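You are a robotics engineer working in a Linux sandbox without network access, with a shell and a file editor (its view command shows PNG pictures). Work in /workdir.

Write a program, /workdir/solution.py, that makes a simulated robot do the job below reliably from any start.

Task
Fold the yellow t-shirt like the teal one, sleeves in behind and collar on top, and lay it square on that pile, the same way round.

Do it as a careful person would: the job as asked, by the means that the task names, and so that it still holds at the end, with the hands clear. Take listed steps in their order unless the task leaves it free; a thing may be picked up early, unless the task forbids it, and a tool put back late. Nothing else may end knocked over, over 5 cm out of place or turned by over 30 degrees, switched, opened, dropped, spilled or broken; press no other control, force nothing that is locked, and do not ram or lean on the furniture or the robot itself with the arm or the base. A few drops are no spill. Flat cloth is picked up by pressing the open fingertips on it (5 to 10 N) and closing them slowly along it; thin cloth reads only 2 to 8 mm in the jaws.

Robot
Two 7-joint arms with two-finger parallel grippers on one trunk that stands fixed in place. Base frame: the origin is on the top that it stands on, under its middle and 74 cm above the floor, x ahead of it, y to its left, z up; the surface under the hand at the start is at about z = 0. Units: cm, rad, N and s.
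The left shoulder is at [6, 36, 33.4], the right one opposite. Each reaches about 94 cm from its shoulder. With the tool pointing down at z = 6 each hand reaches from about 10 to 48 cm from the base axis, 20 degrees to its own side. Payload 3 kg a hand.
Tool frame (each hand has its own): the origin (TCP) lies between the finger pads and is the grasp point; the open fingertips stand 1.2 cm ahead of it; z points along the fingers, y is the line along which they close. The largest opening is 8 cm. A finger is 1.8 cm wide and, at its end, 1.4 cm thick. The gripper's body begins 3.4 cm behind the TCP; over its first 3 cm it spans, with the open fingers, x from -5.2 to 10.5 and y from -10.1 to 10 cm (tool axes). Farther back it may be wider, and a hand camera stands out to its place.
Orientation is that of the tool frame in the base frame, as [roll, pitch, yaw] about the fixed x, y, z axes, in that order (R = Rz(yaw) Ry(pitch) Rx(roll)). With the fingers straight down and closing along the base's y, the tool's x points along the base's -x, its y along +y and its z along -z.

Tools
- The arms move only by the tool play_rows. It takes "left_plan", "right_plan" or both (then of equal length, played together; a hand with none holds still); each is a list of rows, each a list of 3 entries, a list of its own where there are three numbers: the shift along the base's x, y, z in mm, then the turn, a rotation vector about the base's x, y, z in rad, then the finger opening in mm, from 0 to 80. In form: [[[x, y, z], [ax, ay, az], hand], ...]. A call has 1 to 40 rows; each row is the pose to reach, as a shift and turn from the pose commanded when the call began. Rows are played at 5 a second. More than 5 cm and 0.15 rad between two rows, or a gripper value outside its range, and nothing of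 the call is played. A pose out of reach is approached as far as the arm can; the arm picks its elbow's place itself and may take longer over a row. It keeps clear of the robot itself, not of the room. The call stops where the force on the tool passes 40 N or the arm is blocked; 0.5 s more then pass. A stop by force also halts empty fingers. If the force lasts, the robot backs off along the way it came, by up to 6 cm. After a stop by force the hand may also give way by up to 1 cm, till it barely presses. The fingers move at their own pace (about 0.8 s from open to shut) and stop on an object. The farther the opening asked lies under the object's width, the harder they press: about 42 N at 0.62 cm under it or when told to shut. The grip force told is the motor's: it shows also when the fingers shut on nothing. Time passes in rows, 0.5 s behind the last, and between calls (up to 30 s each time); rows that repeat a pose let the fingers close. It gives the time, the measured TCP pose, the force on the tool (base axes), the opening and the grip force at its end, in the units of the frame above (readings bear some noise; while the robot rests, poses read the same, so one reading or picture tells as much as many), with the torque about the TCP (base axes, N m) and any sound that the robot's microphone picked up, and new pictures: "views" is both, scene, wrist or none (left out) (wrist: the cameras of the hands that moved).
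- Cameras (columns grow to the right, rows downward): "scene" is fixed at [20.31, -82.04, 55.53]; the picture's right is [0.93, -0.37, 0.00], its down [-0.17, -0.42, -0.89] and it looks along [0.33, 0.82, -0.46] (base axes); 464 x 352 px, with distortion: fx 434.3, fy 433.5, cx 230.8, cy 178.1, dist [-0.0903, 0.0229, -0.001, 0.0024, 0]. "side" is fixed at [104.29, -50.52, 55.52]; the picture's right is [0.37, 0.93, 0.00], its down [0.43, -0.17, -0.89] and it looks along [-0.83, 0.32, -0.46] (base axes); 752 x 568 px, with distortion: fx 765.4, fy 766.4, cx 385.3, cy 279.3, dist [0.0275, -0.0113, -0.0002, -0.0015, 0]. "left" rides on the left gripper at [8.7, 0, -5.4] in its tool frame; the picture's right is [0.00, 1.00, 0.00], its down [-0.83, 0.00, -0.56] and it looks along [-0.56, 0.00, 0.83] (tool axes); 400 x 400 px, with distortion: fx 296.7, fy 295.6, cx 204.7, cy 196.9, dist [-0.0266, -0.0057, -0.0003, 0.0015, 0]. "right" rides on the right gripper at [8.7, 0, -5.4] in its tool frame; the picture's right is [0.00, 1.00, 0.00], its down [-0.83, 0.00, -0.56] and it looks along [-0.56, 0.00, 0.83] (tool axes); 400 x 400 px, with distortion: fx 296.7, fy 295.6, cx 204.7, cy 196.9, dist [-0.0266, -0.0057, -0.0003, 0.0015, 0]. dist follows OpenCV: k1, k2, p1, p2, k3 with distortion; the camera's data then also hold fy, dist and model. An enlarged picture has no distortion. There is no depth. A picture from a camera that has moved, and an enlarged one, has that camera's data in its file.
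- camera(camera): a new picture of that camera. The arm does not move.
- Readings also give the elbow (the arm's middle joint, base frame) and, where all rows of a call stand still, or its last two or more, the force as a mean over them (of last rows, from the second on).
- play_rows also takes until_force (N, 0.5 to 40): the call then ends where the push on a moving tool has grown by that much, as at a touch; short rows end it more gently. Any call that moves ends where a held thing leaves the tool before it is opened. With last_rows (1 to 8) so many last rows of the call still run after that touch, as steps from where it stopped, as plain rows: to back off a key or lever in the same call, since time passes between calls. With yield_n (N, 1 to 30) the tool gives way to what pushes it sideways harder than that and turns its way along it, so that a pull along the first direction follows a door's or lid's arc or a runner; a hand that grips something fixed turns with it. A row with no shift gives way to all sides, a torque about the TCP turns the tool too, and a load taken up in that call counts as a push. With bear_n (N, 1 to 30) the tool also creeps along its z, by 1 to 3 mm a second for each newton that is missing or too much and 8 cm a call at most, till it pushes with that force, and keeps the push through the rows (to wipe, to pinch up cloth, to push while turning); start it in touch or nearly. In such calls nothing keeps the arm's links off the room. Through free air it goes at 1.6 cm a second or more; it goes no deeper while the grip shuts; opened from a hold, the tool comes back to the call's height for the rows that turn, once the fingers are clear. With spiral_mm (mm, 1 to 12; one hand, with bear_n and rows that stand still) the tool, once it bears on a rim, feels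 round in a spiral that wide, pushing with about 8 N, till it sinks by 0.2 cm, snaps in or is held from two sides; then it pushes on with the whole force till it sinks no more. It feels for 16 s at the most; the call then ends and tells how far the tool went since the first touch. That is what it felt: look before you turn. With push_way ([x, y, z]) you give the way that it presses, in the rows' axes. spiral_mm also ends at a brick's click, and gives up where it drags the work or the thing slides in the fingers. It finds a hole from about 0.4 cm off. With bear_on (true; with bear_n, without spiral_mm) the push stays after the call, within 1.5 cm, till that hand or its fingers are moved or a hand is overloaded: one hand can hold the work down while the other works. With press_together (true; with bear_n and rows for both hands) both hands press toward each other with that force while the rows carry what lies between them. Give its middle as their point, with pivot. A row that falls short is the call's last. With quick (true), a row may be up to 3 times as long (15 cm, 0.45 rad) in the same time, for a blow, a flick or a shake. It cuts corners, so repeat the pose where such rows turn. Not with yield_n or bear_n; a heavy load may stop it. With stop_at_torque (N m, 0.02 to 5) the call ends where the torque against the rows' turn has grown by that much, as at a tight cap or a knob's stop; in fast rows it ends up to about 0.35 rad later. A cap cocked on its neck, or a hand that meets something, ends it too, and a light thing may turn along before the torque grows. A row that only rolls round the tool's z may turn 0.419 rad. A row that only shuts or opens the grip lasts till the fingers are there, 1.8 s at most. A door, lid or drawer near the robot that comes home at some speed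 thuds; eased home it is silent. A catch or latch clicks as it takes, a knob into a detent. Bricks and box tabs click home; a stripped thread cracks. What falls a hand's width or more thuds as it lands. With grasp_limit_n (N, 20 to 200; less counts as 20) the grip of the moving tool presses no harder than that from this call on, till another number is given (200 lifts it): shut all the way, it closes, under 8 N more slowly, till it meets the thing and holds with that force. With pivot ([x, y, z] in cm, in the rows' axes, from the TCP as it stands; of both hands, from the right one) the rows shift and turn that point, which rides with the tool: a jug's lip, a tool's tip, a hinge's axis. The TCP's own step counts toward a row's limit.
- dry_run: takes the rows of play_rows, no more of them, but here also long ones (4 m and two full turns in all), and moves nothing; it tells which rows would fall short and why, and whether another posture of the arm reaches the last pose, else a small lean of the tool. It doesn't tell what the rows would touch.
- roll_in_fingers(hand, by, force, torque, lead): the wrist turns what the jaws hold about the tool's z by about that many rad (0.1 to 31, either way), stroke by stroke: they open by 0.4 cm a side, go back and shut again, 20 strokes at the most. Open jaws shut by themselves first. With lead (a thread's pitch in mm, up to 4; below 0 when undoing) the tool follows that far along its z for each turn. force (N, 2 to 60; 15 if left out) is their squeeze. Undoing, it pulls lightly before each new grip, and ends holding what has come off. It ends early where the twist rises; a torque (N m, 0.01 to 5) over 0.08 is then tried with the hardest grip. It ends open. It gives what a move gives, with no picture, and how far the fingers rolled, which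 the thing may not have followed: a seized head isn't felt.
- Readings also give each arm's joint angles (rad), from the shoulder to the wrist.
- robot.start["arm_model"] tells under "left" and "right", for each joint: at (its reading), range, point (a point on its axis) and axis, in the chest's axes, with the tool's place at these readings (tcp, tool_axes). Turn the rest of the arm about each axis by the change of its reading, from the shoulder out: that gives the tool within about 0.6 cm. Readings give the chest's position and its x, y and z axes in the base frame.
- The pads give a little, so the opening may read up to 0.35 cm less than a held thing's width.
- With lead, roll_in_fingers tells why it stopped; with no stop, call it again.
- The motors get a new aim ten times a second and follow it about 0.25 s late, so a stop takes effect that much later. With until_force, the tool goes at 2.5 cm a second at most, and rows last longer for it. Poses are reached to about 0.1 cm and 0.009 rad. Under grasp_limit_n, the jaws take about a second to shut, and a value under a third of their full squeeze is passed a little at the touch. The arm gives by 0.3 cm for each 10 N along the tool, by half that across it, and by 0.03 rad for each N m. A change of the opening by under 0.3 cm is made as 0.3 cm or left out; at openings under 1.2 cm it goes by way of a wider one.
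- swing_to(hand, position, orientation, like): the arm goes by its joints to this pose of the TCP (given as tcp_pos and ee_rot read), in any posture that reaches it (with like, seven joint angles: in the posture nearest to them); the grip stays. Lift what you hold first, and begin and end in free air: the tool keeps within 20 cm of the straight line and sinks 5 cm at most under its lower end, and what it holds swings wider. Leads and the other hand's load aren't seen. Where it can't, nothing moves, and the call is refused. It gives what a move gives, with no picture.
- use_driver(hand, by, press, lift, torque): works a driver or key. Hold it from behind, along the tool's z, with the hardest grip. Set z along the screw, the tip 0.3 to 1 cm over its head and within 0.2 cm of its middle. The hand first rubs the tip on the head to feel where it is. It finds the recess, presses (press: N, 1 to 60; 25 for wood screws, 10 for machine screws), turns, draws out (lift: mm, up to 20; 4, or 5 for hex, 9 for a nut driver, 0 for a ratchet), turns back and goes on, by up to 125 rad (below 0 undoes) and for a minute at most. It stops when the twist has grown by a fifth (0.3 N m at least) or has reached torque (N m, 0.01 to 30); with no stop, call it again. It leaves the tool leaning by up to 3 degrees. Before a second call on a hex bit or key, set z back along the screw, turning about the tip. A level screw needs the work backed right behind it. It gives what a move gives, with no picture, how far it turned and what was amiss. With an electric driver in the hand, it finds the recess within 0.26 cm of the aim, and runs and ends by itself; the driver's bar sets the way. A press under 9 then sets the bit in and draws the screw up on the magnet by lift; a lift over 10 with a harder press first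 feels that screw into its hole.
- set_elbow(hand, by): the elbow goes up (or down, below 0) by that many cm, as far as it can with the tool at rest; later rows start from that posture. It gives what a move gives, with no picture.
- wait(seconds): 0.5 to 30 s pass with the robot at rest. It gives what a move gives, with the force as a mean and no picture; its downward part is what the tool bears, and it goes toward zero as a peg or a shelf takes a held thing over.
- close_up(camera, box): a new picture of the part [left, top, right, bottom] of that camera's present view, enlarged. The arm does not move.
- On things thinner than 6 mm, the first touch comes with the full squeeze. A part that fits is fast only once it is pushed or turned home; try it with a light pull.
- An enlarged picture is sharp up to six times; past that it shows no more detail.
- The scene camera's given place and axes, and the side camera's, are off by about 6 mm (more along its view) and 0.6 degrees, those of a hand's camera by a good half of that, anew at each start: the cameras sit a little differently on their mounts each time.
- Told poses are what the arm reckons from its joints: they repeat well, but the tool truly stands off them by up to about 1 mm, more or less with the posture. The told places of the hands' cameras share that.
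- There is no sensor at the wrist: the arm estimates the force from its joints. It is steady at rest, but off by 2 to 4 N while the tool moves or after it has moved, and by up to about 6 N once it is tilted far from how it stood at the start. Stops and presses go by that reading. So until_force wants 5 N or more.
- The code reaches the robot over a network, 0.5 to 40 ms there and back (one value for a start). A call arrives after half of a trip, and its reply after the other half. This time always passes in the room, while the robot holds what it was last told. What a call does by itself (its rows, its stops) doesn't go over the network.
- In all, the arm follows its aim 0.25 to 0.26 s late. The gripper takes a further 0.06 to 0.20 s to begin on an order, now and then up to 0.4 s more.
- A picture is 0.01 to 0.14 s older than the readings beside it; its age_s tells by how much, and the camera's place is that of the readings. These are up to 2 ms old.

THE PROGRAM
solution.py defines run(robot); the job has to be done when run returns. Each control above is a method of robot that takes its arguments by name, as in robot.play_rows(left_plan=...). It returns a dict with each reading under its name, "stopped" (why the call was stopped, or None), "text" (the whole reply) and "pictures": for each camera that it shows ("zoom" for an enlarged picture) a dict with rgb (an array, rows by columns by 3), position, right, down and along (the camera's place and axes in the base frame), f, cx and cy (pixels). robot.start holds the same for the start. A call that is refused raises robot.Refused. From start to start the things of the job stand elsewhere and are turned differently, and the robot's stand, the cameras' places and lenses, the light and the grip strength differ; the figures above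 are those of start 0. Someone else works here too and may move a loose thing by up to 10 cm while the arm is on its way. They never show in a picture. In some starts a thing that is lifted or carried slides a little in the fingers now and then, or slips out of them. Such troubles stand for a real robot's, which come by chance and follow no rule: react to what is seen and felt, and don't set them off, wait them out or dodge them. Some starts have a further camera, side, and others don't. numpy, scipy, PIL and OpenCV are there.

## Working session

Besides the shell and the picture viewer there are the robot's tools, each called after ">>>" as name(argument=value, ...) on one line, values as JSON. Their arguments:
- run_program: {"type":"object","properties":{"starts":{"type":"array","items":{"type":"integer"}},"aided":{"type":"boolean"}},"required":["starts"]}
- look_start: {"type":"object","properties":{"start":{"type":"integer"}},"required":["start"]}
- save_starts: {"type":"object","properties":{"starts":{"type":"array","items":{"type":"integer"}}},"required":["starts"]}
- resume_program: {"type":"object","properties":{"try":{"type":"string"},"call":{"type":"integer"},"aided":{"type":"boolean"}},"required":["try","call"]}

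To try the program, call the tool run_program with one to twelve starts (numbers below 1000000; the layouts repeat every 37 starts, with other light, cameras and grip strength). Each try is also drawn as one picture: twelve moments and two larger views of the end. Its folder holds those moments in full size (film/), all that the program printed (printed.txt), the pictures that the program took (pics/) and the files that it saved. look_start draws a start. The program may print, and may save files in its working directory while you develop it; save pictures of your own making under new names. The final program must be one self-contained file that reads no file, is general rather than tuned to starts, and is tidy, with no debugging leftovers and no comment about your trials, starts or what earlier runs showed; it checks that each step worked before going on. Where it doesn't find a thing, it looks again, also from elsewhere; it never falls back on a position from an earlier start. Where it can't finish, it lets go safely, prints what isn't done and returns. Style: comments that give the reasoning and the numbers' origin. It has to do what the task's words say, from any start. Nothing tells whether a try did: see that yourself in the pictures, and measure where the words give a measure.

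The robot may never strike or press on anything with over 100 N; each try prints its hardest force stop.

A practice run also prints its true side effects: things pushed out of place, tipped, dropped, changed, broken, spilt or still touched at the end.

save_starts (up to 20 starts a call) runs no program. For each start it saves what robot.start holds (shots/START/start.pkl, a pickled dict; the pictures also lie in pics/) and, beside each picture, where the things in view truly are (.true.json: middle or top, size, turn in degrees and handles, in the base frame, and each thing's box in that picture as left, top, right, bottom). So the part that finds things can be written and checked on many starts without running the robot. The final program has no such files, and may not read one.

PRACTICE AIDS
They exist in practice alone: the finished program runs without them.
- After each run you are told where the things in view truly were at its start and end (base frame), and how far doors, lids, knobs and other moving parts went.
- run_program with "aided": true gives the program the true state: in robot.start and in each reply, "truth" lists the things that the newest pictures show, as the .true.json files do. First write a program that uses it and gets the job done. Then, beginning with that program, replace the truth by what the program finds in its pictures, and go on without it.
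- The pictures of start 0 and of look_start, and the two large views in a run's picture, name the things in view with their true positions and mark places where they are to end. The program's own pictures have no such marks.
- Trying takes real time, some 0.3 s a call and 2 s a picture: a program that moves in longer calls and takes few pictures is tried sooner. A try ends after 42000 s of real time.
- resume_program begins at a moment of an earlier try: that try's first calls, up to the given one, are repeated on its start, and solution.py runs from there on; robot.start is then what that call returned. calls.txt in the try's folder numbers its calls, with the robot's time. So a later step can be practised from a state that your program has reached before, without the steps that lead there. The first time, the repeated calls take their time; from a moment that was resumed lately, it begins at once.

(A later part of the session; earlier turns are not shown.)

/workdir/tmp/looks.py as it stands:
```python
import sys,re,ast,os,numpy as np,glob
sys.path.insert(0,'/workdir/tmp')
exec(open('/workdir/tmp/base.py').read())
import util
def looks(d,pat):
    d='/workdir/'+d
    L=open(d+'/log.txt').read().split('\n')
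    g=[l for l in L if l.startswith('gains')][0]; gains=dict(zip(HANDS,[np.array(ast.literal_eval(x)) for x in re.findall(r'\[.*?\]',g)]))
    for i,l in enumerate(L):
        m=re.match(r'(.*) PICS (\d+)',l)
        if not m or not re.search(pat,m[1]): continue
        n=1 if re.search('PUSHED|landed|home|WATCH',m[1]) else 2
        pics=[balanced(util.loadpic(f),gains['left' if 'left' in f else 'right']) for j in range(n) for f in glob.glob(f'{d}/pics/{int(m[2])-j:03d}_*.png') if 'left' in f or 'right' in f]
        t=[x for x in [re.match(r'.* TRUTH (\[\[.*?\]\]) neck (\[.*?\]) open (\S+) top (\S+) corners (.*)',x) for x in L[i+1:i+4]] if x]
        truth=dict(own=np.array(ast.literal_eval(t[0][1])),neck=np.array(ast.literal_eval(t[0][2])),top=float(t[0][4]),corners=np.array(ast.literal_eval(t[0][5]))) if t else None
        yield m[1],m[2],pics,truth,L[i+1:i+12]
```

View /workdir/tmp/a.png

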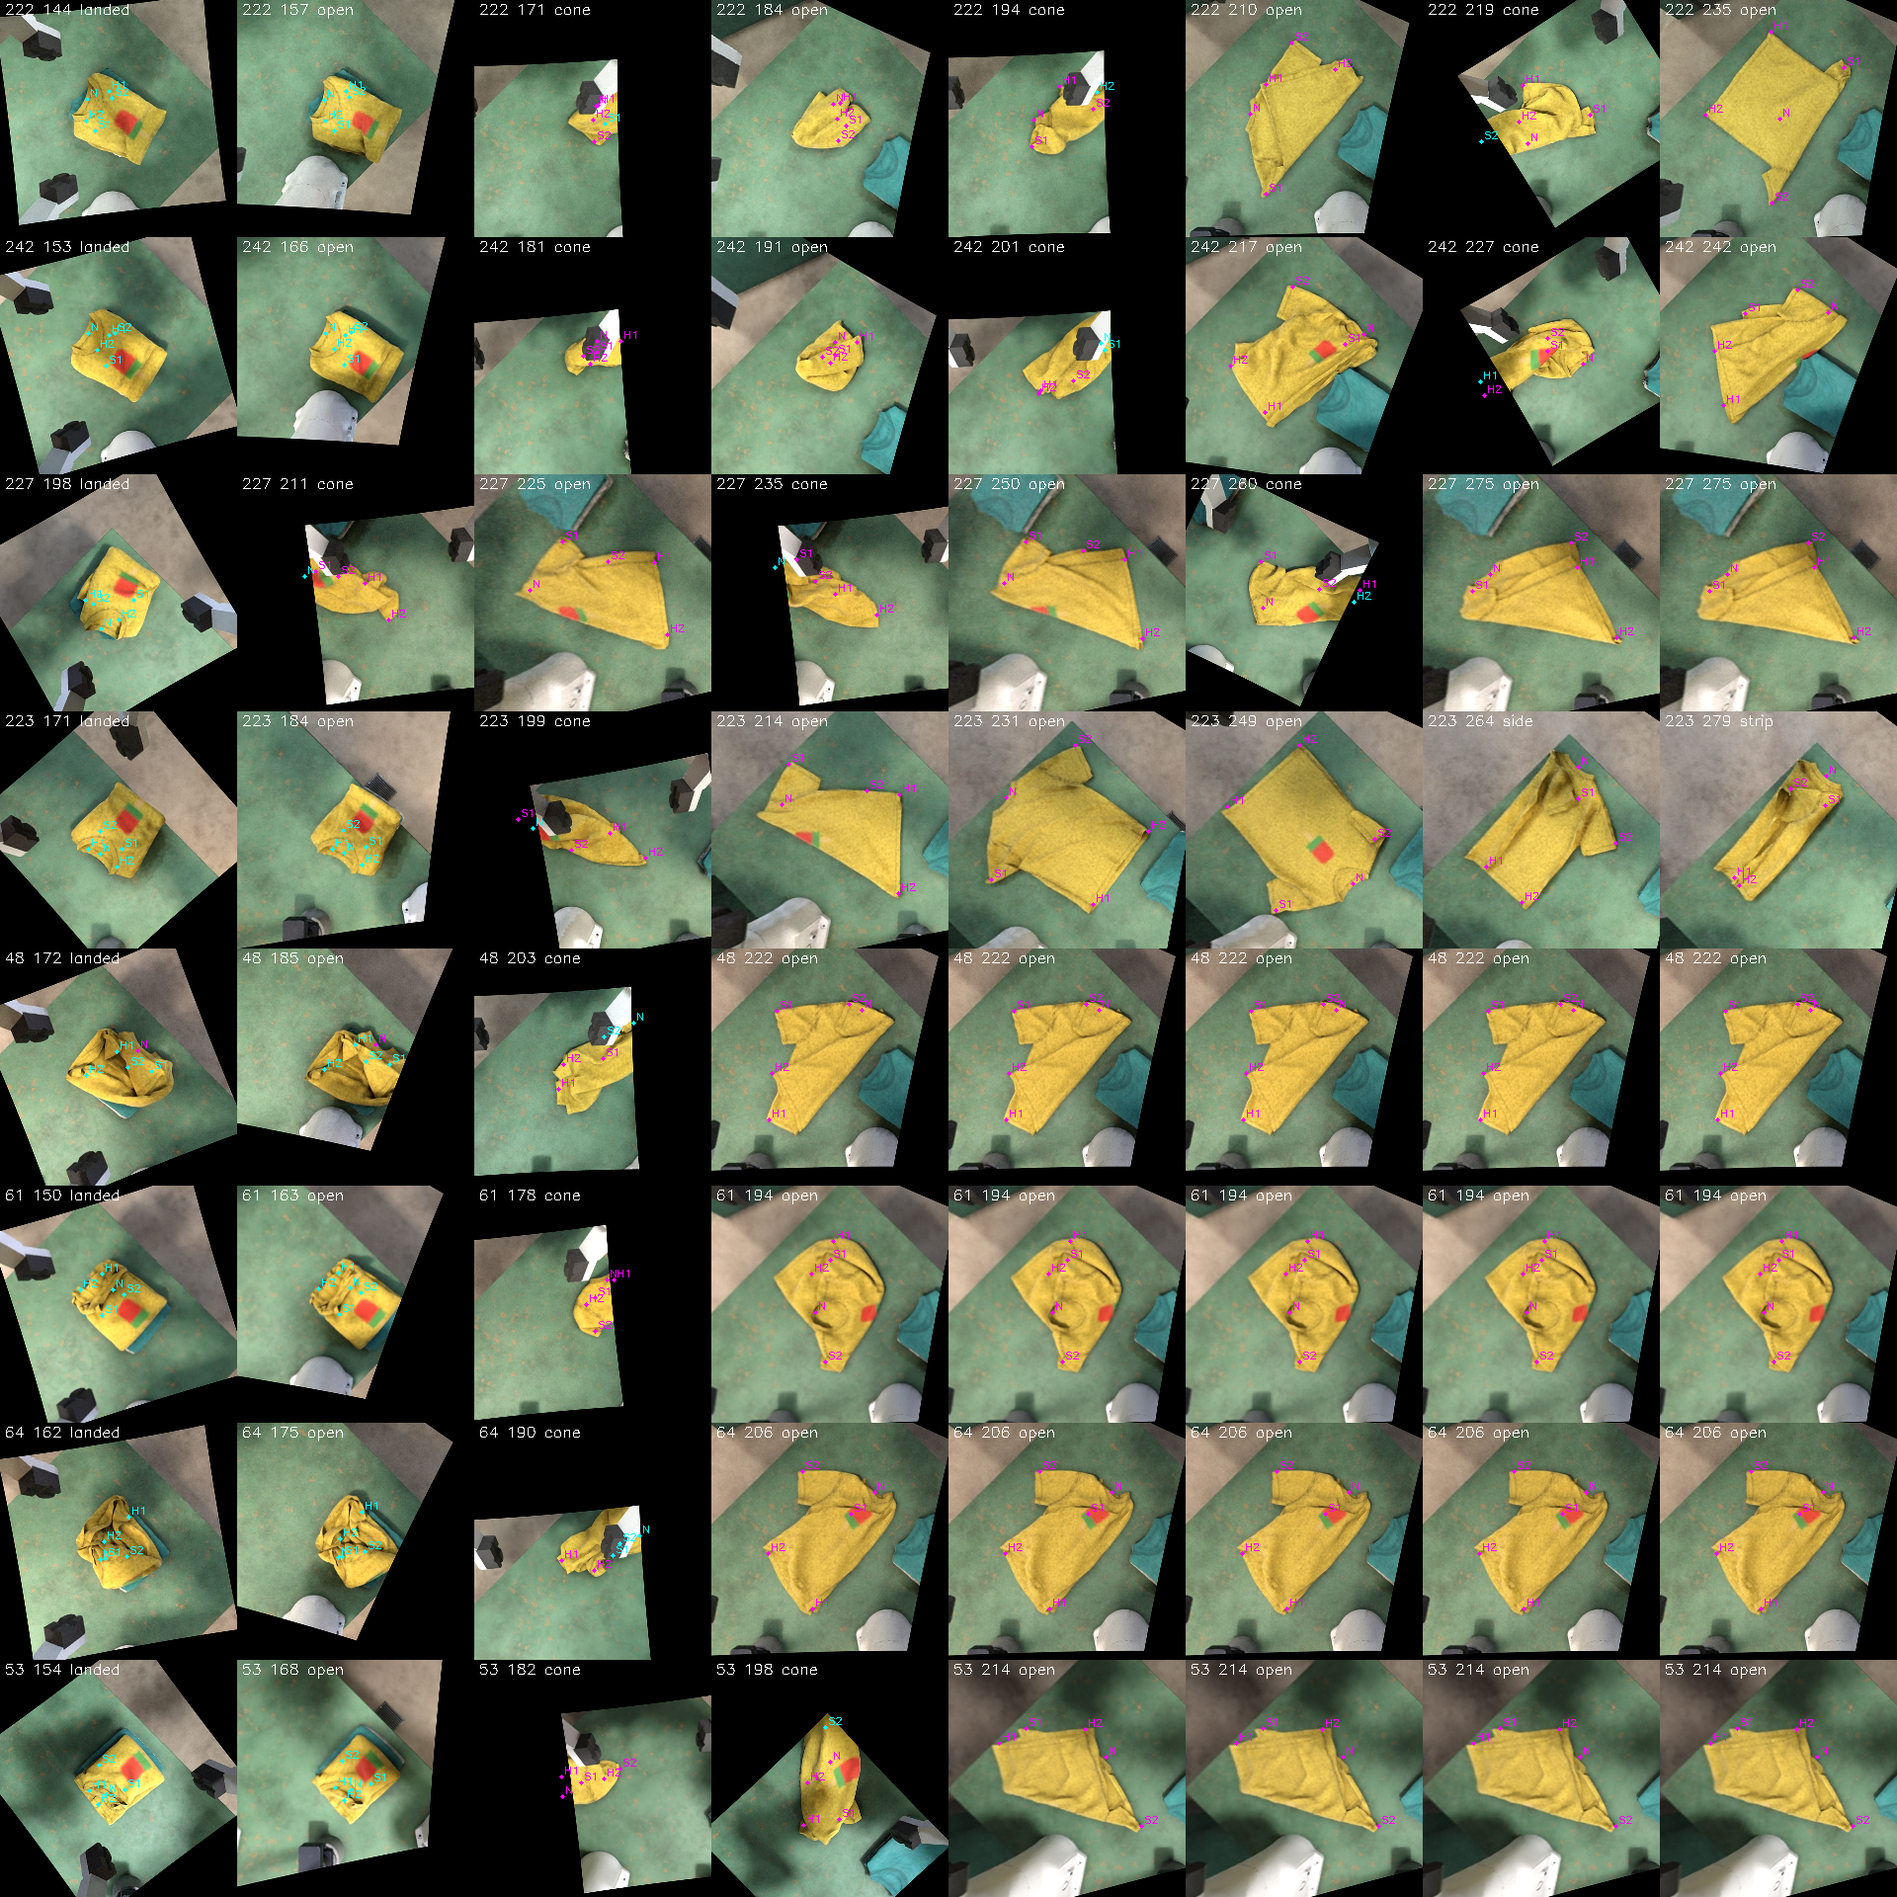

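```bash
cd /workdir; for d in runs/030_start* runs/029_start{74,75,78,83,92}; do tac $d/log.txt | awk '/^TRANSFER/{f=1; next} f&&/^plan cost/{f=0} f&&/bear_n/{print}' | tac | sed -E 's/ e[0-9]+ q\[[^]]*\]//g; s/real=[0-9]+ //; s/F\[[^,]*,[^,]*, /F/g; s/\{.*//' | sed "s/^/${d##*start} /"; done | cut -c1-170; AFTER=0; unset AFTER; Z=1.8 R=6 python tmp/pinchview.py 'TRANSFER' 8 240 runs/030_start{222,223,225,227,229,234,239,242,250}
```

```text
222 m78 t=232.6 rows=4 l:[21.4, -1.6, 1.3, -1.2, 0.0, -0.1] F7.4] w0.33 ERR0.9 r:[33.1, -11.3, 1.9, 2.4, -0.0, 0.0] F9.3] w0.63 
222 m81 t=237.3 rows=4 l:[21.5, -1.7, 1.3, -1.2, 0.0, -0.1] F7.2] w0.33 ERR0.9 
222 m84 t=241.3 rows=4 l:[21.7, -1.9, 1.3, -1.2, 0.0, -0.1] F7.2] w0.3 ERR0.9 
223 m103 t=304.3 rows=4 l:[54.1, 34.8, 1.8, -2.3, -0.1, -0.2] F6.9] w0.57 r:[44.0, 23.3, 1.9, 0.9, 0.1, 0.2] F7.3] w0.55 
223 m211 t=567.8 rows=4 l:[53.1, 34.8, 1.4, -2.2, -0.2, -0.3] F8.1] w0.35 ERR0.8 r:[44.3, 22.2, 2.0, 1.0, -0.0, 0.0] F8.4] w0.59 
223 m214 t=573.0 rows=4 l:[52.9, 34.6, 1.5, -2.2, -0.2, -0.3] F6.8] w0.33 ERR0.8 
223 m217 t=577.6 rows=4 l:[52.7, 34.2, 1.5, -2.2, -0.2, -0.3] F7.6] w0.35 ERR0.8 
225 m76 t=240.2 rows=4 l:[20.0, -1.8, 1.8, -0.6, 0.2, -0.1] F6.8] w0.4 r:[31.8, -10.5, 2.0, 2.5, -0.0, 0.0] F7.6] w0.67 
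227 m104 t=303.6 rows=4 l:[34.8, 8.1, 2.0, -0.8, 0.0, -0.0] F8.2] w0.7 r:[45.4, -3.0, 1.6, 2.3, -0.1, 0.1] F8.1] w0.37 
227 m107 t=308.9 rows=4 r:[45.3, -2.8, 1.6, 2.3, -0.1, 0.1] F8.0] w0.37 
227 m110 t=317.6 rows=4 r:[45.1, -2.5, 1.7, 2.3, -0.1, 0.1] F7.8] w0.73 
229 m86 t=249.4 rows=4 l:[20.4, 0.0, 1.8, -0.7, 0.1, -0.1] F7.1] w0.39 r:[32.3, -9.2, 2.1, 2.5, -0.0, 0.0] F9.1] w0.52 
229 m89 t=254.2 rows=4 l:[20.7, -0.2, 1.8, -0.7, 0.1, -0.1] F9.4] w0.49 
234 m77 t=243.7 rows=4 l:[43.1, 4.0, 1.6, -2.2, -0.1, -0.1] F8.2] w0.61 r:[34.2, -8.4, 2.2, 1.0, 0.0, 0.0] F8.0] w0.68 
239 m81 t=257.0 rows=4 l:[49.0, 2.9, 1.7, -2.2, -0.1, -0.1] F8.2] w0.4 r:[39.8, -9.4, 2.0, 0.9, 0.0, 0.0] F9.9] w0.65 
242 m90 t=272.6 rows=4 l:[47.7, 1.9, 2.0, -2.2, -0.0, -0.0] F8.3] w0.66 r:[38.5, -9.6, 1.8, 0.9, 0.1, 0.2] F7.9] w0.72 
243 m191 t=528.5 rows=4 l:[31.4, -11.9, 1.8, -2.1, -0.1, -0.3] F2.0] w0.35 r:[24.2, -25.9, 1.5, 0.6, -0.3, -0.2] F1.5] w0.35 ERR0.8 
243 m194 t=533.7 rows=4 l:[31.4, -12.1, 1.8, -2.0, -0.1, -0.3] F7.2] w0.58 r:[24.5, -25.6, 1.6, 0.6, -0.3, -0.2] F3.4] w0.29 ERR0.7 
243 m197 t=538.3 rows=4 r:[24.6, -25.3, 1.5, 0.6, -0.3, -0.2] F27.9] w0.29 ERR0.8 
250 m77 t=224.0 rows=4 l:[21.7, -1.5, 2.1, -0.7, 0.1, -0.1] F7.1] w0.66 r:[33.5, -10.8, 2.0, 2.5, -0.0, 0.0] F6.2] w0.63 
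74 m76 t=226.2 rows=4 l:[47.7, 0.4, 1.7, -2.3, -0.1, -0.2] F8.7] w0.65 r:[38.6, -10.5, 2.0, 0.9, 0.0, 0.0] F8.7] w0.68 
75 m99 t=286.9 rows=4 l:[53.3, 35.1, 1.6, -2.3, -0.1, -0.2] F8.2] w0.32 ERR0.6 r:[44.0, 25.2, 1.8, 0.8, 0.2, 0.2] F7.2] w0.63 
75 m102 t=291.5 rows=4 l:[53.1, 34.9, 1.8, -2.3, -0.1, -0.2] F7.9] w0.4 
78 m138 t=379.2 rows=4 l:[49.3, 2.0, 2.0, -2.2, -0.1, -0.2] F7.8] w0.5 r:[40.5, -9.6, 2.0, 0.9, 0.0, 0.0] F7.6] w0.58 
83 m77 t=230.6 rows=4 l:[50.5, 0.4, 1.7, -2.2, -0.1, -0.2] F7.7] w0.52 r:[41.2, -11.1, 1.9, 0.9, -0.0, 0.0] F6.8] w0.59 
92 m113 t=337.9 rows=4 l:[45.3, 3.0, 1.9, -2.2, -0.1, -0.2] F7.8] w0.59 r:[36.1, -8.6, 1.9, 0.9, -0.0, 0.0] F6.8] w0.6 
```

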